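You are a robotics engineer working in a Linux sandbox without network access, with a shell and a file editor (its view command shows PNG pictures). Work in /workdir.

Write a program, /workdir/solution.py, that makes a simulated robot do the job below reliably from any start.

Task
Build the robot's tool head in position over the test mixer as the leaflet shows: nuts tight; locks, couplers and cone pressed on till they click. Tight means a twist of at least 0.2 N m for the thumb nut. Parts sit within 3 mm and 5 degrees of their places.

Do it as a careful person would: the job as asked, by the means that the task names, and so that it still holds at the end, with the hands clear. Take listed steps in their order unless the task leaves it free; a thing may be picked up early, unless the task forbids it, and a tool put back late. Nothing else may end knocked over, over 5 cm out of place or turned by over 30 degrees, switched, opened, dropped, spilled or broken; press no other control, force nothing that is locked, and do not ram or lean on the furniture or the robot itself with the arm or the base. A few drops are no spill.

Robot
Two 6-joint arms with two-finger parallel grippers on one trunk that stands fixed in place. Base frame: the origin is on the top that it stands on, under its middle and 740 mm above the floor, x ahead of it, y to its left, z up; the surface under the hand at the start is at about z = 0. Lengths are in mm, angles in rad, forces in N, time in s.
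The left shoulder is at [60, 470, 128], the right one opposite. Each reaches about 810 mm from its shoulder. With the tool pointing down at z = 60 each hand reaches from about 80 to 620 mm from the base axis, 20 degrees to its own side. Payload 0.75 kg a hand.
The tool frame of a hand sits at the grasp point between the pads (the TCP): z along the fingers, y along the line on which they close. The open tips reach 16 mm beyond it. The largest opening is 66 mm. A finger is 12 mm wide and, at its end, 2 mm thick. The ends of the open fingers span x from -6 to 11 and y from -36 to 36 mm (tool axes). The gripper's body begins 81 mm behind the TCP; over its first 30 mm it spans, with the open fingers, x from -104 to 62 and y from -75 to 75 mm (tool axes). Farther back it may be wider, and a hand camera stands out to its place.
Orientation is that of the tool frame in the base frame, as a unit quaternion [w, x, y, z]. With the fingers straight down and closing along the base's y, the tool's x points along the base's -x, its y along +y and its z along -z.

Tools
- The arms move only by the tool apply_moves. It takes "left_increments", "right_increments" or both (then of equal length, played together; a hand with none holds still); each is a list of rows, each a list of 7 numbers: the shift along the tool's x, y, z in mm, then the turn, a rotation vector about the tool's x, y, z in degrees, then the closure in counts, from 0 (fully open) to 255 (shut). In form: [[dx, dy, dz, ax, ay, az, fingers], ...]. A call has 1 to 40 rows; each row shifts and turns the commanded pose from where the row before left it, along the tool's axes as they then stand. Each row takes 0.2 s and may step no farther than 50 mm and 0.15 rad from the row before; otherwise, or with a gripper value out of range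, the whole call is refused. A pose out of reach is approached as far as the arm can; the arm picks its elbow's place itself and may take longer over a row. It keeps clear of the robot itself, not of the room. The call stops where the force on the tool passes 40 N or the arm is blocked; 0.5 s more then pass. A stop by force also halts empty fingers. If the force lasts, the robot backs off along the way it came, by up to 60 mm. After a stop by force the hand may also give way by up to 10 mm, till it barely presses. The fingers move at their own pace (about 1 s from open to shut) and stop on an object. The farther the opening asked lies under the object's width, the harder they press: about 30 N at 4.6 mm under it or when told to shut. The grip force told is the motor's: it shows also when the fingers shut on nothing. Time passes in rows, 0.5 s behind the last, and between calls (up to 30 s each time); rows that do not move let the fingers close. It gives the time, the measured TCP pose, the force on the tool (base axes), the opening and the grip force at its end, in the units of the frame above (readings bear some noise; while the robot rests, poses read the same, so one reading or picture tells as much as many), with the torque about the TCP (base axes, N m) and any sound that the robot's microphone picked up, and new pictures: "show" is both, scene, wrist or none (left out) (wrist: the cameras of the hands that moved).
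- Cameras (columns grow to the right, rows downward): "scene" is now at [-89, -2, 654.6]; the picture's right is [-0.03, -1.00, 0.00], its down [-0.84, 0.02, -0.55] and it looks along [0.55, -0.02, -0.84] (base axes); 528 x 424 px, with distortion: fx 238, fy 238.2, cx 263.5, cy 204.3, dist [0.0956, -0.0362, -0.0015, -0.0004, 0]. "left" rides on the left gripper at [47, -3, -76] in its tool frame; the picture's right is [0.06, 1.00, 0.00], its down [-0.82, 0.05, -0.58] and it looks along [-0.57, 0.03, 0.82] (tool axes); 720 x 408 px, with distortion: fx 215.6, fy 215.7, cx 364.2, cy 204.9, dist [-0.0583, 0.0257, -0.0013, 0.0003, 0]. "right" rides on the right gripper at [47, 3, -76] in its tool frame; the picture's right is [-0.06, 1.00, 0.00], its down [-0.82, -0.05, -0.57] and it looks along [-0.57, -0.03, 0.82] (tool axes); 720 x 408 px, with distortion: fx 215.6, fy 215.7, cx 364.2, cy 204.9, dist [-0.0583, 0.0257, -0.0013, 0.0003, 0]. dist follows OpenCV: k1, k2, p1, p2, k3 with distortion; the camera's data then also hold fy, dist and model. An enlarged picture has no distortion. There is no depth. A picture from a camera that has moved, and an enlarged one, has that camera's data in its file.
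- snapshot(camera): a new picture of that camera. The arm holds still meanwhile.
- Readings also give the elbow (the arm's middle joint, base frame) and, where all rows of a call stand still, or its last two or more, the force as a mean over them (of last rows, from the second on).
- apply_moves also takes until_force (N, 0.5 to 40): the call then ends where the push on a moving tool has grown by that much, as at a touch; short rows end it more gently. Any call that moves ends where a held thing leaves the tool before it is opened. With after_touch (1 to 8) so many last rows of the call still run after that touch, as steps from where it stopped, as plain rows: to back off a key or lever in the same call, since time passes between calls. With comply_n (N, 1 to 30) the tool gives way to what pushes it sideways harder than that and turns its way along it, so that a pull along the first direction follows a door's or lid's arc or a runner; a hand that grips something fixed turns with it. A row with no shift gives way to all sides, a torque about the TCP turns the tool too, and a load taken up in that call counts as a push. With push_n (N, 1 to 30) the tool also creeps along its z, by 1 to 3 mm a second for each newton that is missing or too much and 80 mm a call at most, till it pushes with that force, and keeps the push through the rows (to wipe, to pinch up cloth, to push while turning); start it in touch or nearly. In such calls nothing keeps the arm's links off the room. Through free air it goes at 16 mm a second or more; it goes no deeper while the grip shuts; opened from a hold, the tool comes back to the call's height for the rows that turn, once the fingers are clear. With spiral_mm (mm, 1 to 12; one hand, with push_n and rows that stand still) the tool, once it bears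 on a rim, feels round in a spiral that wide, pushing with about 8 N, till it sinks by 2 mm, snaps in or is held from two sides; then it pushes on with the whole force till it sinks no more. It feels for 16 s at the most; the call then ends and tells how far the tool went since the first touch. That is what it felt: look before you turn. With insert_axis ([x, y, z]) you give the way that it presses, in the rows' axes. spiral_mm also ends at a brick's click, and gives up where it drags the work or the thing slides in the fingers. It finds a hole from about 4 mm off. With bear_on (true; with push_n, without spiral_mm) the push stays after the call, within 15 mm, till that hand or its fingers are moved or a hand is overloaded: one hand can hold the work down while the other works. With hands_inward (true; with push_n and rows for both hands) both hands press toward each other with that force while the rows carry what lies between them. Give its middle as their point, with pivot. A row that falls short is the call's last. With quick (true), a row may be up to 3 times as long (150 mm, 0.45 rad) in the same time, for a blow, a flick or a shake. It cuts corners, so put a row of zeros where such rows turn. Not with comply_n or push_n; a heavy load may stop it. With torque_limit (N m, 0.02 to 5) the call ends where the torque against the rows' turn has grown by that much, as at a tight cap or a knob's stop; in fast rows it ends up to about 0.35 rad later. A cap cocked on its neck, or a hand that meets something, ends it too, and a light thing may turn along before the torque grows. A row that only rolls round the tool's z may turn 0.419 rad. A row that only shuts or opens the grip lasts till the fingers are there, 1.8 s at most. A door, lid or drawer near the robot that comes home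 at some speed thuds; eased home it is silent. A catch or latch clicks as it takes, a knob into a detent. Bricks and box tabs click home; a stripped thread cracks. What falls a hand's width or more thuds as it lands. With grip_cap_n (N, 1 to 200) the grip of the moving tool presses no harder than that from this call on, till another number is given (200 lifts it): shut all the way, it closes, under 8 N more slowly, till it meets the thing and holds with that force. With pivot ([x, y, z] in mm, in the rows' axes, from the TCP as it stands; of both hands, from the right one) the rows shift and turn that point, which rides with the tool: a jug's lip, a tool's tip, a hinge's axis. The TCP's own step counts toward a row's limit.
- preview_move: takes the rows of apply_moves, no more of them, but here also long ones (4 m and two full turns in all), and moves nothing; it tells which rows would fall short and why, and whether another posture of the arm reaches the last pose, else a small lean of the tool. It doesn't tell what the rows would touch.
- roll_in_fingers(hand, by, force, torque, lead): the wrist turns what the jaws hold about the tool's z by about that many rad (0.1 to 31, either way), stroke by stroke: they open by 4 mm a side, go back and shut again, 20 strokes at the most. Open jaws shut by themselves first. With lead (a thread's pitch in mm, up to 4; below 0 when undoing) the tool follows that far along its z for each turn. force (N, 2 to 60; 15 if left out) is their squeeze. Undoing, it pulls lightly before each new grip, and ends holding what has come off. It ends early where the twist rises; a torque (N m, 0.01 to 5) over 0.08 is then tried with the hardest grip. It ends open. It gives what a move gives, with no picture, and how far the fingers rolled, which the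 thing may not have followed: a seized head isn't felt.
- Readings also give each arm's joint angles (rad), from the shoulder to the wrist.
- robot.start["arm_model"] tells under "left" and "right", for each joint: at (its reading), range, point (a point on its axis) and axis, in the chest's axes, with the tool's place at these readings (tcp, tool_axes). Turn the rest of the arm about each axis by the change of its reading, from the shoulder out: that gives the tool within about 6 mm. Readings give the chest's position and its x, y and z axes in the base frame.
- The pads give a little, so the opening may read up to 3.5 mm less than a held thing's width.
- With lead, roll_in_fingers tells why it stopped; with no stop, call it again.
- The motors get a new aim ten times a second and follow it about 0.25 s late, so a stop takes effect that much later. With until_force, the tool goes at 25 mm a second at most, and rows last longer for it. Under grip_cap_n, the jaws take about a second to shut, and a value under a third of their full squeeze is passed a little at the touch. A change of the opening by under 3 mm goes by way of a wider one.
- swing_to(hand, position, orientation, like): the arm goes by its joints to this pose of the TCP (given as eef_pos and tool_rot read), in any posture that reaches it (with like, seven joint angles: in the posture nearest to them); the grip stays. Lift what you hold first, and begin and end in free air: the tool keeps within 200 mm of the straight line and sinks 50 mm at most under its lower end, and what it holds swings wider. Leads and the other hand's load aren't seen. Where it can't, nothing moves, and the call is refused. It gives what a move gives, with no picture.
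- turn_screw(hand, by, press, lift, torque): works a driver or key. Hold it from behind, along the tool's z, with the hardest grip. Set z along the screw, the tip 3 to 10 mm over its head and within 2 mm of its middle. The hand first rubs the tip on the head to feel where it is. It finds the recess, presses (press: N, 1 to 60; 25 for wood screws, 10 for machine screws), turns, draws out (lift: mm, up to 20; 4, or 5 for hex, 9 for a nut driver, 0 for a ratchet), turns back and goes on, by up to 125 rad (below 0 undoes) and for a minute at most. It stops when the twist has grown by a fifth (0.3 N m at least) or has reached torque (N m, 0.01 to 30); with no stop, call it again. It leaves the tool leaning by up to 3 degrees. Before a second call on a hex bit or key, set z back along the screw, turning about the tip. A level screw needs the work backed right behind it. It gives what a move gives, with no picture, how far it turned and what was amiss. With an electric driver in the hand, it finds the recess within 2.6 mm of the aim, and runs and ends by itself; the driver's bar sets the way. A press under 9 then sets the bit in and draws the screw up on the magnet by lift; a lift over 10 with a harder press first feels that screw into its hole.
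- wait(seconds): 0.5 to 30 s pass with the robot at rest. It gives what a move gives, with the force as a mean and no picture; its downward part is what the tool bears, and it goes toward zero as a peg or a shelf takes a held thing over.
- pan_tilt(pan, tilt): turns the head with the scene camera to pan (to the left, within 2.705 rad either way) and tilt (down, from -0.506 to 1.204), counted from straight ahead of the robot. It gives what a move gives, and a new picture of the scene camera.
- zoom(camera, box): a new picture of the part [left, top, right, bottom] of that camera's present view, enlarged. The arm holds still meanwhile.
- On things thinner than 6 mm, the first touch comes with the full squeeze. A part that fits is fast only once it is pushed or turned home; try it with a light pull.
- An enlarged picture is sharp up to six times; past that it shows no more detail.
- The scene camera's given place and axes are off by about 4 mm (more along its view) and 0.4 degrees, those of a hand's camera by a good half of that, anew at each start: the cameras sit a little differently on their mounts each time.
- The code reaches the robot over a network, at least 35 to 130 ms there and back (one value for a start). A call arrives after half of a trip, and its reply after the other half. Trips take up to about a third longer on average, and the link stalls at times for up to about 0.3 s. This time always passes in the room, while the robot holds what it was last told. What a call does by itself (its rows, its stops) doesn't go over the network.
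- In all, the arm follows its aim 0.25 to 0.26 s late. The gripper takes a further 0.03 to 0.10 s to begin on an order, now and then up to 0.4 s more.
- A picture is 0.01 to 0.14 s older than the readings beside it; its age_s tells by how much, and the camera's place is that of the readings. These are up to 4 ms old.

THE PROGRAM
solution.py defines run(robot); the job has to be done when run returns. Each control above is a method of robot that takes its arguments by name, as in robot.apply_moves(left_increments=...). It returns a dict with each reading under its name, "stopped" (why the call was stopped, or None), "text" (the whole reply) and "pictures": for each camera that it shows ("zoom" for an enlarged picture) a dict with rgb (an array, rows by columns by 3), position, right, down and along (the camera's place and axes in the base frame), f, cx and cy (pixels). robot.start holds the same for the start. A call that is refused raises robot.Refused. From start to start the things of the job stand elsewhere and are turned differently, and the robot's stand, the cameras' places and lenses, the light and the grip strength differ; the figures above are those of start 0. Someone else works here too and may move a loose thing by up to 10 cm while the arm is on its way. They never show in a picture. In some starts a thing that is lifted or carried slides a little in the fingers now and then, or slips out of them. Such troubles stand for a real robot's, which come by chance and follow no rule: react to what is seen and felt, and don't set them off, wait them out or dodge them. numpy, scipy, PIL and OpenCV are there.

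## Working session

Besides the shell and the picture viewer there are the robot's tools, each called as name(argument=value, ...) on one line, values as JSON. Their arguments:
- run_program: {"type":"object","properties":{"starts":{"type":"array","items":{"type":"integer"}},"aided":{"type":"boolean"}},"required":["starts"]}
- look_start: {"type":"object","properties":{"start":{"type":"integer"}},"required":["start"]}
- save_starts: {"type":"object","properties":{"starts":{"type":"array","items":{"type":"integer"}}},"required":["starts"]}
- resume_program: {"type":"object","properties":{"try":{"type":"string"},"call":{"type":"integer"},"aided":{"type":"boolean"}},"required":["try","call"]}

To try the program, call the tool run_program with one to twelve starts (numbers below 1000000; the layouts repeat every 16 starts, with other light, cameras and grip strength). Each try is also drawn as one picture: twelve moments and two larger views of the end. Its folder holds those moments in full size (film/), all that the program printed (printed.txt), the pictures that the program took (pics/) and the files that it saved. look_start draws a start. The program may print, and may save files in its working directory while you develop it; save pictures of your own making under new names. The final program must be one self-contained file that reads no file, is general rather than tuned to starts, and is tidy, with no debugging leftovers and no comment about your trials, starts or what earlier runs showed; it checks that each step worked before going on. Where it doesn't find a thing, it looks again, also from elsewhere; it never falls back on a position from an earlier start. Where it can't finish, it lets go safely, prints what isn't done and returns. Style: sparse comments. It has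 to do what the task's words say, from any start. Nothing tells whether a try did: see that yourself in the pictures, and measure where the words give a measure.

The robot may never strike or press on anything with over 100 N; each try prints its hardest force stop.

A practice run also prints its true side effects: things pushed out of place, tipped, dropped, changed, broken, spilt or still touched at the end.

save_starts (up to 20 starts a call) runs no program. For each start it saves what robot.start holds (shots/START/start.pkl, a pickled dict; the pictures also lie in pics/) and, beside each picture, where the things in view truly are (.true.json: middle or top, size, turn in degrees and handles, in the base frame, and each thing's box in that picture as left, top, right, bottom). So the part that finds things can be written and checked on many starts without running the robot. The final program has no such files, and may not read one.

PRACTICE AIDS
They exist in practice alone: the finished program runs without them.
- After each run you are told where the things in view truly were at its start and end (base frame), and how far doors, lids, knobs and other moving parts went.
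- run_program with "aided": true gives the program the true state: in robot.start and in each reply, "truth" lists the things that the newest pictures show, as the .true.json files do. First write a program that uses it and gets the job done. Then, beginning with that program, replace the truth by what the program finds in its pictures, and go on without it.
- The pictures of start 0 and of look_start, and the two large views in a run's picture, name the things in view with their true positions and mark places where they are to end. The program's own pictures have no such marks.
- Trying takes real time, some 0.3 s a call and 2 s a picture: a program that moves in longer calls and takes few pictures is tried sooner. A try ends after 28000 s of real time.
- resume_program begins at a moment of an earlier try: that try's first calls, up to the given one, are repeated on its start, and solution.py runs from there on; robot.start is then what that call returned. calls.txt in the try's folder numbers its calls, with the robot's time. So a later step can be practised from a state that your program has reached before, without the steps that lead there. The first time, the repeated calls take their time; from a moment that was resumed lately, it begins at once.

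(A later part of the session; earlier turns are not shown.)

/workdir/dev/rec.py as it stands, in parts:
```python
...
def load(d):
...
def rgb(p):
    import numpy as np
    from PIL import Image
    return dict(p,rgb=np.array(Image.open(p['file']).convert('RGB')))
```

```bash
cd /workdir; cat src/e_arm.py src/f_plan.py dev/devtools.py dev/build.py dev/rec.py
```

```text
from d_survey import *  #dev


# ---------------------------------------------------------------- arms

UPPER_ARM, FOREARM, HAND = 305.9, 300.0, 199.8
JOINT_LOW = np.array([-2.2, -1.7, 0.42, -1.4, 0.3, -2.95])
JOINT_HIGH = np.array([2.2, 1.18, 2.95, 1.4, 2.12, 2.95])
WIDEST = 66.0
DOWN = np.diag([-1.0, 1.0, -1.0])

# Sections of a finger (z; x from, to; y from, to beyond its tip's inner face) and of the rest of the hand.
FINGER_SECTIONS = (16, -1, 9.5, 0, 2), (-14, -12, 15.5, 3, 15.5), (-50, -31, 28, 4, 27), (-81, -31, 30, 4, 27)
HAND_BLOCKS = ((-22, 33, 75, -105, -81), (42, 62, 10, -100, -77), (-122, -22, 40, -150, -103),
               (-35, 45, 50, -235, -105))


def upright(yaw, lean):
    """The tool's axes when it points down and then leans toward yaw, its camera trailing."""
    return about_z(yaw) @ about_y(-lean) @ DOWN


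def loft(a, b, step):
    """Points on the skin of the solid between two sections."""
    a, b = np.array(a, float), np.array(b, float)
    spans = abs(a[0] - b[0]), max(a[2] - a[1], b[2] - b[1]), max(a[4] - a[3], b[4] - b[3])
    grid = np.stack(np.meshgrid(*(np.linspace(0, 1, int(s / step) + 2) for s in spans)), -1).reshape(-1, 3)
    t, u, v = grid[(grid % 1 == 0).any(1)].T
    z, x0, x1, y0, y1 = (a + np.outer(t, b - a)).T
    return np.c_[x0 + u * (x1 - x0), y0 + v * (y1 - y0), z]


def skin(shape, step=10):
    boxes = [(c - h, c + h) for kind, c, h, _ in shape if kind in ('block', 'rod')]
    return np.vstack([loft((a[2], a[0], b[0], a[1], b[1]), (b[2], a[0], b[0], a[1], b[1]), step) for a, b in boxes])


FINGER_PIECES = [loft(a, b, step) for a, b, step in zip(FINGER_SECTIONS, FINGER_SECTIONS[1:], (4, 7, 9))]
HAND_POINTS = np.vstack([loft((z0, x0, x1, -y, y), (z1, x0, x1, -y, y), 9 if z1 > -100 else 20)
                         for x0, x1, y, z0, z1 in HAND_BLOCKS])


def fingers(opening):
    return [(P + [0, opening / 2, 0]) * [1, s, 1] for s in SIDES for P in FINGER_PIECES]


def finger_edges(opening):
    edges = []
    for s in SIDES:
        front, back = np.array([[9.2, s * opening / 2, 16], [-0.7, s * opening / 2, 16]])
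        outer = front + [0, s * 1.63, 0]
        edges += [wire(front, back), wire(outer, outer + [5.68, s * 13.73, -30]),
                  wire(back, back + [-10.77, s * 2.97, -30])]
    return edges


class Lost(Trouble):
    """The held part has left the fingers."""


class Arm:
    """Moves a hand to true poses.

    error holds what lies between the readings and the truth: joint offsets, sag, the base's and the camera's
    seat, and a rest that holds only near the present posture. The joints trail their command by between
    trail_low and trail_high, depending on which way they last went.
    """

    ERROR = np.r_[[0.03] * 6, 1e-5, 3e-5, 5e-5, 5e-5, 7, 7, 4, 0.003, 0.003, [0.8] * 3, [0.005] * 3,
                  [0.5] * 3, [0.003] * 3]

    def __init__(self, robot, side):
        self.robot, self.side = robot, side
        sign = 1 if side == 'left' else -1
        self.shoulder = np.array([60.0, sign * 470, 128])
        self.rest = pose((270, sign * 560, 290), DOWN)
        self.camera = Camera(robot, side)
        self.error, self.cov = np.zeros(len(self.ERROR)), np.diag(self.ERROR ** 2)
        self.error[6:8] = -1.5e-5, -4e-5
        self.trail_low = np.array([-2.5, -40, -16, -2.5, -2.5, -1.5]) / 1000
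        self.trail_high = np.array([2.5, -4, -1, 2.5, 3.0, 2.5]) / 1000
        self.q, self.counts, self.load, self.held, self.adrift = None, 0, None, None, True
        self.note(robot.start)
        self.command = self.read
        self.mount = inv(self.read) @ Picture(robot.start['pictures'][side]).cam
        self.mount[:3, 3] = 47, -3 * sign, -76

    def links(self, q):
        """The frames of the six joints, the last one moved out to the TCP."""
        frames, T = [], pose(self.shoulder)
        for angle, axis, length in zip(q, (2, 1, 1, 2, 1, 2), (0, 0, UPPER_ARM, FOREARM, 0, HAND)):
            T = T @ pose((0, 0, length), spin(np.eye(3)[axis] * angle))
            frames.append(T)
        return frames

    def joints(self, T):
        wrist = T[:3, 3] - HAND * T[:3, 2] - self.shoulder
        bend = np.arccos(np.clip((wrist @ wrist - UPPER_ARM ** 2 - FOREARM ** 2) / (2 * UPPER_ARM * FOREARM), -1, 1))
        turn = np.arctan2(wrist[1], wrist[0])
        dip = np.arctan2(norm(wrist[:2]), wrist[2]) - np.arctan2(FOREARM * np.sin(bend), UPPER_ARM + FOREARM * np.cos(bend))
        M = (spin([0, 0, turn]) @ spin([0, dip + bend, 0])).T @ T[:3, :3]
        return np.array([turn, dip, bend, np.arctan2(M[1, 2], M[0, 2]), np.arccos(np.clip(M[2, 2], -1, 1)),
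                         np.arctan2(M[2, 1], -M[2, 0])])

    def bent(self, q, error):
        frames = self.links(q)
        weight = carry(frames[5], (0, 0, -90))
        levers = [np.cross(F[:3, axis], weight - F[:3, 3])[2] for F, axis in zip(frames[1:5], (1, 1, 2, 1))]
        return error[:6] + np.r_[0, error[6:10] * levers, 0]

    def ends(self, error):
        base = pose(self.shoulder) @ twist(np.r_[error[10:15], 0]) @ pose(-self.shoulder)
        return base, twist(error[15:21] + error[21:])

    def truly(self, error):
        base, tip = self.ends(error)
        return base @ self.links(self.q + self.bent(self.q, error))[5] @ tip

    def readings_for(self, T):
        base, tip = self.ends(self.error)
        q = self.joints(inv(base) @ T @ inv(tip))
        return q - self.bent(q, self.error)

    def slack(self, T):
        """How far the nearest joint would be from its limit."""
        base, tip = self.ends(self.error)
        q = self.joints(inv(base) @ T @ inv(tip))
        if q[2] < 0.05:
            return -1.0
        q = q - self.error[:6]
        return min((q - JOINT_LOW).min(), (JOINT_HIGH - q).min())

    def note(self, reply):
        w, x, y, z = reply[self.side + '_tool_rot']
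        self.read = pose(reply[self.side + '_eef_pos'], Rotation.from_quat([x, y, z, w]).as_matrix())
        self.opening = reply[self.side + '_gripper_width']
        self.reply, q = reply, self.joints(self.read)
        if self.q is not None:
            keep = np.r_[np.ones(21), np.full(6, 0.95 * np.exp(-norm(q - self.q) / 0.6))]
            self.error = self.error * keep
            self.cov = self.cov * np.outer(keep, keep) + np.diag((1 - keep ** 2) * self.ERROR ** 2)
        self.q = q
        self.tool = self.truly(self.error)

    @property
    def part(self):
        return self.tool @ self.held

    def swing(self, T):
        x, y, z, w = Rotation.from_matrix(T[:3, :3]).as_quat()
        self.note(self.robot.swing_to(hand=self.side, position=T[:3, 3].tolist(), orientation=[w, x, y, z]))
        self.command, self.adrift = T, False

    def took(self, reply):
        """Notes a reply, and tells whether the call went as it was asked."""
        self.note(reply)
        stopped, short = reply['stopped'], 'out of reach' in reply['text']
        if stopped or short:
            self.command, self.adrift = self.read, True
        DEV.reply(self, reply)  #dev
        if self.load and (self.opening < self.load.kind.width - 8 or stopped and 'left the' in stopped):
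            raise Lost(f'the {self.load.kind.name} slipped from the fingers')
        return not (stopped or short)

    def send(self, commands, **how):
        rows = []
        for T in commands:
            step = twist_of(inv(self.command) @ T)
            rows.append([*step[:3].tolist(), *np.degrees(step[3:]).tolist(), self.counts])
            self.command = T
        return self.took(self.robot.apply_moves(**{self.side + '_increments': rows}, **how))

    def go(self, *goals, step=24.0, touching=False, **how):
        """Goes straight from one pose to the next, and tells whether it got through without a stop."""
        q, last = self.q, self.tool
        lead, commands, command = self.joints(self.command) - q, [], self.command
        for goal in goals:
            if self.slack(goal) < -0.08:
                raise Trouble(f'a pose is beyond the {self.side} arm')
            n = int(max(norm(goal[:3, 3] - last[:3, 3]) / step, norm(turn_of(inv(last) @ goal)) / 0.1)) + 1
            for i in range(n):
                ahead = self.readings_for(between(last, goal, (i + 1) / n))
                lead, q = np.clip(lead + 15 * (ahead - q), self.trail_low, self.trail_high), ahead
                aim = self.links(q + lead)[5]
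                gap = twist_of(inv(command) @ aim)
                parts = int(max(norm(gap[:3]) / 48, norm(gap[3:]) / 0.145)) + 1
                commands += [between(command, aim, (k + 1) / parts) for k in range(parts)]
                command = aim
            last = goal
        commands.append(command)
        for i in range(0, len(commands), 40):
            if not self.send(commands[i:i + 40], **how):
                return False
        if not touching:
            self.learn_trail(lead, q + lead - self.q)
        DEV.went(self, goals[-1], lead, q)  #dev
        return True

    def learn_trail(self, lead, seen):
        miss = np.clip(seen - lead, -0.015, 0.015)
        share = (lead - self.trail_low) / (self.trail_high - self.trail_low)
        heavy = np.array([0, 1, 1, 0, 0, 0])
        self.trail_high = self.trail_high + miss * np.where(heavy, 0.5 * (share > 0.9), 0.25)
        self.trail_low = self.trail_low + miss * np.where(heavy, 0.7 * (share < 0.1), 0.25)
        self.trail_low = np.minimum(self.trail_low, self.trail_high - 0.003)

    def move(self, *goals, **how):
        if not self.go(*goals, **how):
            raise Trouble(f'the {self.side} arm was held up: {self.reply["stopped"] or "out of reach"}')

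    def miss(self, goal, point):
        return carry(self.tool, point) - carry(goal, point)

    def settle(self, goal, point, within, tries=5):
        """Comes down to the pose, till the given point of the tool is that near its place sideways."""
        for attempt in range(tries):
            miss = self.miss(goal, point)
            if norm(miss[:2]) < within * (1 + 0.15 * attempt) and abs(miss[2]) < 1.5:
                return
            self.move(*([raised(goal, 4)] if miss[2] < 3 else []), goal, step=8)

    def open_to(self, opening):
        counts = int(round(255 * (1 - np.clip(opening, 0, WIDEST) / WIDEST)))
        if counts != self.counts:
            self.counts = counts
            self.send([self.command])

    def points(self, T, opening, load=None):
        """Points on the hand, on the underside of the forearm and on a load, with the tool at T."""
        elbow, wrist = (F[:3, 3] for F in self.links(self.joints(T))[2:4])
        forearm = np.linspace(elbow, wrist, 20)[:, None] + [(i, j, -35) for i in (-20, 0, 20) for j in (-20, 0, 20)]
        own = np.vstack([*fingers(opening), HAND_POINTS, *([] if load is None else [load])])
        return np.vstack([carry(T, own), forearm.reshape(-1, 3)])

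    def picture(self, points=None, closest=6.0):
        cam = self.tool @ self.mount
        pic = self.camera.take(None if points is None else carry(inv(cam), points), closest)
        pic.cam = cam
        pic.mask = pic.covered([carry(self.tool, P[P[:, 2] > -62]) for P in fingers(self.opening)], 0.012 * pic.f)
        return pic

    def find_fingers(self):
        """Measures where the camera sits from where it sees the fingertips."""
        edges = finger_edges(self.opening)
        pic = self.camera.take(carry(inv(self.mount), [(5, s * (self.opening / 2 + 18), 10) for s in SIDES]))
        pic.cam = self.mount
        fit = Fit(pic, [(edges, np.eye(4))], [], np.eye(4), spread(3, 0), search=7)
        DEV.fit('fingers', pic, fit, [(edges, np.eye(4))], [])  #dev
        if fit.score > 0.6:
            self.mount = inv(fit.move) @ self.mount
        return fit.score > 0.6

    def observe(self, pic, things, others, loose=None, least=0.45, **how):
        """Lays things on a picture of this hand's camera, and corrects the arm's model and a loose thing by it."""
        frame = pose(things[0].middle)
        pic.cam = self.tool @ self.mount

        def seeming(error):
            return inv(frame) @ self.tool @ inv(self.truly(error)) @ frame

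        A = np.array([twist_of(seeming(self.error + d)) / d.sum() for d in np.diag(self.ERROR / 100)]).T
        own = loose.cov if loose else np.zeros((6, 6))
        prior = A @ self.cov @ A.T + own
        fit = Fit(pic, [t.placed for t in things], others, frame, prior, **how)
        DEV.fit(things[0].kind.name, pic, fit, [t.placed for t in things], others)  #dev
        if fit.score < least or fit.x @ inv(prior) @ fit.x > 80:
            return False
        gain, own_gain = self.cov @ A.T @ inv(prior), own @ inv(prior)
        error, shift = self.error, np.zeros(6)
        for _ in range(3):
            rest = twist_of(twist(fit.x) @ inv(seeming(error) @ twist(shift)))
            error, shift = error + gain @ rest, shift + own_gain @ rest
        self.error, self.cov = error, self.cov - gain @ (prior - fit.cov) @ gain.T
        self.tool = self.truly(error)
        pic.cam = self.tool @ self.mount
        if loose:
            loose.T = frame @ twist(shift) @ inv(frame) @ loose.T
            loose.cov = own - 0.8 * own_gain @ (prior - fit.cov) @ own_gain.T
        return True
from e_arm import *  #dev


# ---------------------------------------------------------------- planning

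ROOM_LOW, ROOM_HIGH = np.array([-200, -800]), np.array([900, 800])
MARGINS = 2, 5, 9, 15
TIGHT, TRAVEL = 0, 3
LEANS = 0, 10, 20, 30, 40, -15, -30
PAD = np.array([3.0, 0, 12])
ROBOT_PARTS = [rod(0, 0, 100, 0, 30), rod(0, 0, 64, 0, 700),
               *(part for s in SIDES for part in (rod(60, s * 470, 200, 0, 85), rod(60, s * 470, 144, 0, 180)))]


class Room:
    """Height maps of all that stands on the table, widened by each of the margins."""

    def __init__(self, strangers, solids):
        self.maps = []
        solids = sorted([*solids, *hulls(ROBOT_PARTS)], key=lambda P: P[:, 2].max())
        for margin, unknown in zip(MARGINS, strangers):
            heights = np.zeros(unknown.shape, np.float32)
            for P in solids:
                hull = cv2.convexHull((P[:, :2] - ROOM_LOW)[:, ::-1].round().astype(np.int32))
                cv2.fillConvexPoly(heights, hull, P[:, 2].max())
                cv2.polylines(heights, [hull], True, P[:, 2].max(), 2 * margin)
            self.maps.append(np.maximum(heights, unknown))

    def under(self, level, P):
        x, y = np.clip((P[:, :2] - ROOM_LOW).round().astype(int), 0, ROOM_HIGH - ROOM_LOW - 1).T
        return self.maps[level][x, y]

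    def lift(self, P):
        """How far the points have to be raised to pass safely over everything."""
        return max(0.0, (self.under(TRAVEL, P) + MARGINS[TRAVEL] - P[:, 2]).max())

    def roominess(self, P):
        """How many of the margins the points keep; the lowest of them may come close to what is below."""
        rise = 0.25 * (P[:, 2] - P[:, 2].min())
        for level, margin in enumerate(MARGINS):
            if (self.under(level, P) + np.minimum(margin, rise) - 0.5 > P[:, 2]).any():
                return level
        return len(MARGINS)


def turns(kind):
    return [pose(R=about_z(a)) for a in np.arange(0, 360, 360 / kind.ways if kind.ways else 15)]


def grips(kind):
    """Poses of the tool in a part's axes, with their leans."""
    pad = PAD * [0.2, 1, 1] if kind.fastens == 'thread' else PAD
    for lean in LEANS:
        for yaw in ((0,), (90, -90), (90,))[kind.ways]:
            G = pose(R=upright(yaw, lean)) @ pose(-pad)
            yield raised(G, kind.tips - carry(G, FINGER_PIECES[0])[:, 2].min()), lean


def opening_for(kind):
    return min(WIDEST, kind.width + 11)


def from_base(arm, P):
    """How far the points are from where the robot stops short of its own base."""
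    low = P[P[:, 2] < 90]
    return (norm(low[:, :2] - arm.shoulder[:2], axis=1) - 116 + 0.5 * np.maximum(25 - low[:, 2], 0)).min(initial=99)


def above(arm, T, height):
    """The pose from which the hand comes down to T; it slants in where the arm's base is near."""
    out = T[:3, 3] - arm.shoulder
    slope = 0.5 * np.clip((175 - norm(out[:2])) / 25, 0, 1) * (T[2, 3] < 60)
    return pose(np.r_[slope * min(height, 60) * out[:2] / norm(out[:2]), height]) @ T


def pose_cost(arm, room, T, opening, load, rise):
    """How awkward a pose is to come down to and to leave, or infinity."""
    slack = arm.slack(T)
    if slack < 0.03:
        return np.inf
    P = arm.points(T, opening)
    roomy, base = room.roominess(P), from_base(arm, P)
    if not roomy or base < -3:
        return np.inf
    top = above(arm, T, max(rise, room.lift(arm.points(T, opening, load)) if base > 25 else 80))
    slack = min(slack, arm.slack(top) + 0.03)
    if slack < 0.03 or base <= 25 and not room.roominess(arm.points(above(arm, T, 30), opening)):
        return np.inf
    return ((0, 4, 1.5, 0.5, 0)[roomy] + 10 * max(0, 0.2 - slack) + max(0, 20 - base) / 3
            + 0.25 * abs(arm.joints(T)[5]))


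def best_pose(arm, room, kind, T, G, rise, banned=()):
    """The cost and pose of the best way to hold a part with grip G where it stands at T."""
    load = carry(inv(G), skin(kind.shape))
    options = [T @ turn @ G for turn in turns(kind)]
    costs = [pose_cost(arm, room, P, opening_for(kind), load, rise)
             + sum(4 for B in banned if norm(turn_of(inv(B) @ P)) < 0.4 and norm(B[:3, 3] - P[:3, 3]) < 30)
             for P in options]
    return min(costs), options[int(np.argmin(costs))]


def route(arm, room, goal):
    """Poses that lead the hand and its load over everything to the goal."""
    start = arm.tool
    load = carry(arm.held, skin(arm.load.kind.shape)) if arm.load else None
    qa, qb = arm.joints(start), arm.joints(goal)
    n = int(max(norm(goal[:3, 3] - start[:3, 3]) / 20, np.abs(qb - qa).max() / 0.085)) + 2
    shares = np.linspace(0, 1, n)
    best = None
    for bow in (0, -50, 50, -110, 110, -180):
        poses = []
        for s in shares:
            p = start[:3, 3] + s * (goal[:3, 3] - start[:3, 3])
            out = (p - arm.shoulder) * [1, 1, 0]
            poses.append(pose(p + bow * np.sin(np.pi * s) * out / norm(out), arm.links(qa + s * (qb - qa))[5][:3, :3]))
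        z = np.array([T[2, 3] for T in poses])
        need = z + [room.lift(arm.points(T, arm.opening, load)) for T in poses]
        need = np.array([need[max(0, i - 1):i + 2].max() if 0 < i < n - 1 else need[i] for i in range(n)])
        need = np.minimum(np.maximum.accumulate(need), np.maximum.accumulate(need[::-1])[::-1])
        poses = [raised(T, dz) for T, dz in zip(poses, need - z)]
        near = min(norm(T[:2, 3] - arm.shoulder[:2]) for T in poses[1:])
        cost = need.max() + 0.2 * abs(bow) + 3 * max(0, 170 - near)
        if min(arm.slack(T) for T in poses) > -0.06 and (best is None or cost < best[0]):
            best = cost, poses
        if best and best[0] < max(need[0], need[-1]) + 20 + 0.2 * abs(bow):
            break
    if best is None:
        raise Trouble(f'the {arm.side} arm finds no free way')
    return best[1] + [goal]
"""Development-only logging for the program."""
import os, time, re, numpy as np, cv2, draw
class Dev:
    def __init__(s): s.n=0; s.f=None; s.robot=None; s.t0=time.time(); s.c0=time.process_time()
    def log(s,*a):
        if s.robot is None: return
        if s.f is None: s.f=open('dev.txt','w'); os.makedirs('fits',exist_ok=True)
        with np.printoptions(precision=1,suppress=True,linewidth=220):
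            print(f'[{s.robot.n}]',*[f'{x:.2f}' if isinstance(x,float) else x for x in a],file=s.f,flush=True)
    def say(s,*a): s.log('##',*a)
    def reply(s,arm,r):
        ls=[l for l in r['text'].split('\n') if l and not re.match(r'(left|right)_|clock|chest|head|picture|(left|right) joints allow|stops so far',l)]
        if ls: s.log('  REPLY',' / '.join(ls)[:500])
    def went(s,arm,goal,lead,q):
        from a_geom import turn_of,inv
        s.log('  went',arm.side[0],goal[:3,3],'miss',arm.miss(goal,(3,0,12)),np.degrees(turn_of(arm.tool@inv(goal))),'dq',(arm.q-q)*1e3,'lead',lead*1e3,'F',np.array(arm.reply[arm.side+'_wrist_force']),'w',arm.opening)
    def fit(s,name,pic,fit,things,others):
        if s.robot is None: return
        s.n+=1; k=[1,1,1,57.3,57.3,57.3]
        s.log(f'  fit#{s.n}',name,fit.score,fit.count,'x',fit.x*k,'sd',np.sqrt(np.abs(np.diag(fit.cov)))*k)
        im=draw.overlay(pic,[([(sh,fit.move@T) for sh,T in things],others)],1)
        cv2.imwrite(f'fits/{s.n:03d}.jpg',im[...,::-1],[1,80])
        import pickle
        pickle.dump(dict(name=name,call=s.robot.n,cam=pic.cam,f=pic.f,c=pic.c,mask=np.packbits(pic.mask) if pic.mask.size<4e5 else None,things=things,others=others,move=fit.move,frame=fit.frame,prior=np.linalg.inv(fit.stiffness),score=fit.score,cov=fit.cov),open(f'fits/{s.n:03d}.pkl','wb'))
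DEV=Dev()
"""python3 dev/build.py [final]: joins src/*.py into solution.py"""
import glob,sys,re
final='final' in sys.argv
out=[]
for f in sorted(glob.glob('/workdir/src/[a-z]_*.py')):
    for l in open(f).read().rstrip('\n').split('\n'):
        if re.match(r'from [a-z]_\w+ import \*',l): continue
        if l.endswith('#dev') and final: continue
        if l.startswith('from devtools'): out.append("import sys; sys.path.insert(0,'/workdir/dev')")
        out.append(l)
s=re.sub(r'\n{4,}','\n\n\n','\n'.join(out))+'\n'
for a in sys.argv[1:]:
    if '=' in a: s+=a+'\n'
open('/workdir/solution.py','w').write(s); compile(s,'solution.py','exec'); print(len(s.split('\n')),'lines')
"""Development recorder: logs every call of the robot with its reply."""
import pickle, time
class Rec:
    def __init__(s,robot):
        s._r=robot; s.start=robot.start; s.Refused=robot.Refused; s.n=0
        s.f=open('log.pkl','wb'); s.put('start',{},robot.start)
    def put(s,name,kw,r):
        r=dict(r)
        r['pictures']={c:{k:v for k,v in p.items() if k!='rgb'} for c,p in (r.get('pictures') or {}).items()}
        pickle.dump((name,kw,r),s.f); s.f.flush()
    def note(s,tag,**kw):
        pickle.dump(('note',dict(kw,tag=tag),{}),s.f); s.f.flush()
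    def __getattr__(s,name):
        fn=getattr(s._r,name)
        def call(**kw):
            r=fn(**kw); s.n+=1; s.put(name,kw,r); return r
        return call
def load(d):
    import glob, numpy as np
    from PIL import Image
    out=[]
    with open(d+'/log.pkl','rb') as f:
        while True:
            try: out.append(pickle.load(f))
            except EOFError: break
    files=sorted(glob.glob(d+'/pics/*.png'),key=lambda p:(int(p.split('/')[-1].split('_')[0]),p))
    groups={}
    for p in files: groups.setdefault(int(p.split('/')[-1].split('_')[0]),{})[p.split('_')[-1][:-4]]=p
    it=iter(groups.values())
    for name,kw,r in out:
        if r.get('pictures'):
            g=next(it,None)
            if g is None: break
            for c,p in r['pictures'].items(): p['file']=g[c]
    return out
def rgb(p):
    import numpy as np
    from PIL import Image
    return dict(p,rgb=np.array(Image.open(p['file']).convert('RGB')))
```

```bash
cd /workdir; cat dev/u1.py dev/draw.py dev/truth.py; ls runs | head -80; ls start0 start0/pics; ls runs/011_start0 runs/011_start0/pics
```

```text
import sys,time; sys.path[:0]=['dev','src']
import rec,draw
from d_survey import *
from truth import truth
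np.set_printoptions(linewidth=200,suppress=True,precision=1)
KN=dict(dock=DOCK,tray=TRAY,vial=VIAL,plate=PLATE,finger=FINGER,lock=LOCK,body=BODY,sensor=SENSOR,coupler=COUPLER,sleeve=SLEEVE,bar=BAR,nut=NUT,cone=CONE)
def und(p):
    p=rec.rgb(p)
    if p.get('dist') is not None:
        K=np.array([[p['f'],0,p['cx']],[0,p['f'],p['cy']],[0,0,1]]); p['rgb']=cv2.undistort(p['rgb'],K,np.array(p['dist']))
    return Picture(p)
def survey(d):
    pics=[und(list(r['pictures'].values())[0]) for n,kw,r in rec.load(d) if n in('zoom','pan_tilt')]
    top=TopView(pics[:4],(-20,-760),(900,700)); known=[]
    table=lambda p:20<p[0]<620 and abs(p[1])<660 and norm([p[0]-60,abs(p[1])-470])>112 and norm(p[:2])>60
    for k in (DOCK,TRAY,FINGER,FINGER,SENSOR,SENSOR,COUPLER,COUPLER,PLATE,BODY,BAR,VIAL,CONE,LOCK,LOCK,NUT,NUT,SLEEVE,SLEEVE):
        T=top.find(k,known,(lambda p:norm(p[:2]-known[1].T[:2,3])<110) if k.sunk else table,TRAY_TOP-k.sunk if k.sunk else 0)
        if T is None: print('missing',k.name)
        else: known.append(Thing(k,T))
    return top,known
if __name__=='__main__':
  ims=[]
  for d in sys.argv[1:]:
    s=int(d.split('start')[1]); t0=time.time(); LOG.clear(); top,known=survey(d); tr=truth(s); out=[]
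    for t in known:
        c=[(norm(t.T[:2,3]-l[1:3]),l) for l in tr if KN[l[0]] is t.kind]
        if c: e,l=min(c); out.append(f"{l[0][:3]}{t.T[:2,3]-l[1:3]}"+(f"{yaw_of(t.T)-l[4]:.0f}" if t.kind.ways else ''))
    print(s,round(time.time()-t0,1),' '.join(out))
    if len(sys.argv)<4: print(*[f'{n[-6:]}({p[0]:.0f},{p[1]:.0f}) {a:.2f} {b:.2f} {c:.2f};' for n,p,a,b,c in LOG])
    H=top.strangers(known); im=draw.overlay(top,[([t.placed for t in known],[])],1); im[...,0]=np.where(H>0,100+H/2,im[...,0]); ims.append(cv2.resize(im[::-1,::-1],None,fx=.55,fy=.55,interpolation=cv2.INTER_AREA))
  draw.sheet(ims[:6],'dev/m.png',2)
import cv2, numpy as np
def overlay(pic,groups,scale=2,crop=None):
    im=cv2.resize(pic.rgb,None,fx=scale,fy=scale,interpolation=cv2.INTER_CUBIC)
    im=(255*(im/255.)**0.75).astype(np.uint8)
    cols=[(0,255,0),(255,0,255),(255,255,0)]
    for g,(things,others) in enumerate(groups):
        if not things: continue
        P,D=pic.edges(things,others,4)
        uv=pic.project(P); ok=pic.clear(uv)
        for u,v in (uv[ok]+0.5)*scale-0.5:
            cv2.circle(im,(int(round(u*16)),int(round(v*16))),12,cols[g%3],-1,cv2.LINE_AA,4)
    return im
def sheet(ims,out,cols=2,labels=None):
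    h=max(i.shape[0] for i in ims);w=max(i.shape[1] for i in ims)
    M=np.zeros((h*((len(ims)+cols-1)//cols),w*cols,3),np.uint8)
    for k,i in enumerate(ims):
        M[k//cols*h:k//cols*h+i.shape[0],k%cols*w:k%cols*w+i.shape[1]]=i
        if labels: cv2.putText(M,str(labels[k]),(k%cols*w+4,k//cols*h+14),0,0.45,(255,255,0),1,cv2.LINE_AA)
    cv2.imwrite(out,M[...,::-1])
import json,glob
NAME={'setting vial':'vial','carrier plate':'plate','gripper finger':'finger','gripper body':'body','finger sensor':'sensor','air coupler':'coupler','spacer sleeve':'sleeve','flange bar':'bar','thumb nut':'nut','dock lock':'lock','changer cone':'cone'}
def truth(s):
    out={}
    for f in glob.glob(f'/workdir/shots/{s%16}/pics/*.true.json'):
        for t in json.load(open(f))['things']:
            if t['name'] in NAME: out[(NAME[t['name']],*t['centre'][:2])]=(t['yaw']+90,t['foot_top_z'],t['size'])
    L=[(k[0],k[1],k[2],v[1][0],v[0]) for k,v in out.items()]
    f=max([l for l in L if l[0]=='finger'],key=lambda l:l[2])
    return L+[('dock',f[1]+25,f[2]+185,0,0),('tray',f[1]+30,f[2]-75,0,0)]
if __name__=='__main__':
    seen=set()
    for s in range(16):
        for f in glob.glob(f'/workdir/shots/{s}/pics/*.true.json'):
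            for t in json.load(open(f))['things']:
                if t['name'] not in seen: seen.add(t['name']); print(t['name'],t['size'],t.get('foot_top_z'),t.get('centre'))
    for s in range(16): print(s,len(truth(s)),[(l[0],int(l[1]),int(l[2])) for l in truth(s) if l[0] in('cone','nut','lock','dock')])
002_start1
003_start0
004_start0
005_start0
006_start0
007_start0
008_start0
008_start16
009_start0
009_start16
010_start0
010_start1
010_start2
010_start3
011_start0
011_start1
011_start2
011_start3
011_start4
011_start5
011_start6
011_start7
012_start4
013_start4
014_start13
start0:
pics

start0/pics:
000_left.json
000_left.png
000_right.json
000_right.png
000_scene.json
000_scene.png
runs/011_start0:
calls.txt
film
film.png
log.pkl
pics
printed.txt
solution.py

runs/011_start0/pics:
000_left.json
000_left.png
000_right.json
000_right.png
000_scene.json
000_scene.png
003_scene.json
003_scene.png
004_zoom.json
004_zoom.png
005_zoom.json
005_zoom.png
006_zoom.json
006_zoom.png
```

View /workdir/start0/pics/000_scene.png

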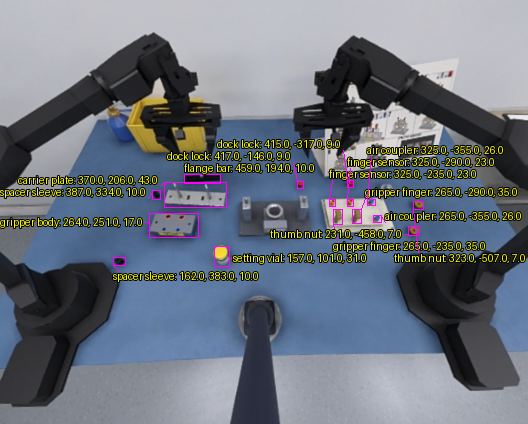

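```bash
cd /workdir; cat runs/011_start0/solution.py; cat runs/011_start0/calls.txt | cut -c1-200; python3 - <<'E'
import sys; sys.path[:0]=['dev','src']
import rec
for n,kw,r in rec.load('runs/011_start0'):
    for c,p in r['pictures'].items(): print(n,c,{k:v for k,v in p.items() if k!='file'}, rec.rgb(p)['rgb'].shape)
E
```

```text
import numpy as np, sys
sys.path.insert(0,'/workdir/dev')
from rec import Rec
def run(robot):
    robot=Rec(robot)
    for h,s in (('left',1),('right',-1)):
        robot.swing_to(hand=h,position=[270,s*560,290],orientation=[0,0,1,0])
    robot.pan_tilt(pan=0,tilt=1.0)
    for u in (20,176,332):
        robot.zoom(camera='scene',box=[u,150,u+176,291])
1 2.2 s swing_to
2 4.4 s swing_to
3 5.5 s pan_tilt
4 5.5 s zoom
5 5.6 s zoom
6 5.6 s zoom
start scene {'position': array([-89. ,  -2. , 654.6]), 'right': array([-0.0283, -0.9996,  0.    ]), 'down': array([-0.8351,  0.0237, -0.5496]), 'along': array([ 0.5493, -0.0156, -0.8354]), 'f': 238.0, 'cx': 263.5, 'cy': 204.3, 'fy': 238.2, 'dist': array([ 0.0956, -0.0362, -0.0015, -0.0004,  0.    ]), 'model': 'radial', 'age_s': 0.124} (424, 528, 3)
start right {'position': array([ 270.6, -154.5,  339.7]), 'right': array([ 0.059 ,  0.9982, -0.0078]), 'down': array([ 0.8204, -0.044 ,  0.57  ]), 'along': array([ 0.5686, -0.0401, -0.8217]), 'f': 215.6, 'cx': 364.2, 'cy': 204.9, 'fy': 215.7, 'dist': array([-0.0583,  0.0257, -0.0013,  0.0003,  0.    ]), 'model': 'radial', 'age_s': 0.101} (408, 720, 3)
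start left {'position': array([278.6, 139.5, 339.3]), 'right': array([-0.0585,  0.9983,  0.0076]), 'down': array([0.8215, 0.0437, 0.5685]), 'along': array([ 0.5673,  0.0396, -0.8226]), 'f': 215.6, 'cx': 364.2, 'cy': 204.9, 'fy': 215.7, 'dist': array([-0.0583,  0.0257, -0.0013,  0.0003,  0.    ]), 'model': 'radial', 'age_s': 0.11} (408, 720, 3)
pan_tilt scene {'position': array([-89.7,  -0. , 653.7]), 'right': array([-8.e-04, -1.e+00,  0.e+00]), 'down': array([-8.420e-01,  7.000e-04, -5.395e-01]), 'along': array([ 5.395e-01, -4.000e-04, -8.420e-01]), 'f': 238.0, 'cx': 263.5, 'cy': 204.3, 'fy': 238.2, 'dist': array([ 0.0956, -0.0362, -0.0015, -0.0004,  0.    ]), 'model': 'radial', 'age_s': 0.106} (424, 528, 3)
zoom zoom {'position': array([-89.7,  -0. , 653.7]), 'right': array([-8.e-04, -1.e+00,  0.e+00]), 'down': array([-8.420e-01,  7.000e-04, -5.395e-01]), 'along': array([ 5.395e-01, -4.000e-04, -8.420e-01]), 'f': 728.7, 'cx': 717.6, 'cy': 163.9, 'age_s': 0.133} (425, 528, 3)
zoom zoom {'position': array([-89.7,  -0. , 653.7]), 'right': array([-8.e-04, -1.e+00,  0.e+00]), 'down': array([-8.420e-01,  7.000e-04, -5.395e-01]), 'along': array([ 5.395e-01, -4.000e-04, -8.420e-01]), 'f': 722.5, 'cx': 262.3, 'cy': 164.2, 'age_s': 0.116} (425, 528, 3)
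zoom zoom {'position': array([-89.7,  -0. , 653.7]), 'right': array([-8.e-04, -1.e+00,  0.e+00]), 'down': array([-8.420e-01,  7.000e-04, -5.395e-01]), 'along': array([ 5.395e-01, -4.000e-04, -8.420e-01]), 'f': 728.7, 'cx': -193.4, 'cy': 163.9, 'age_s': 0.132} (425, 528, 3)
```

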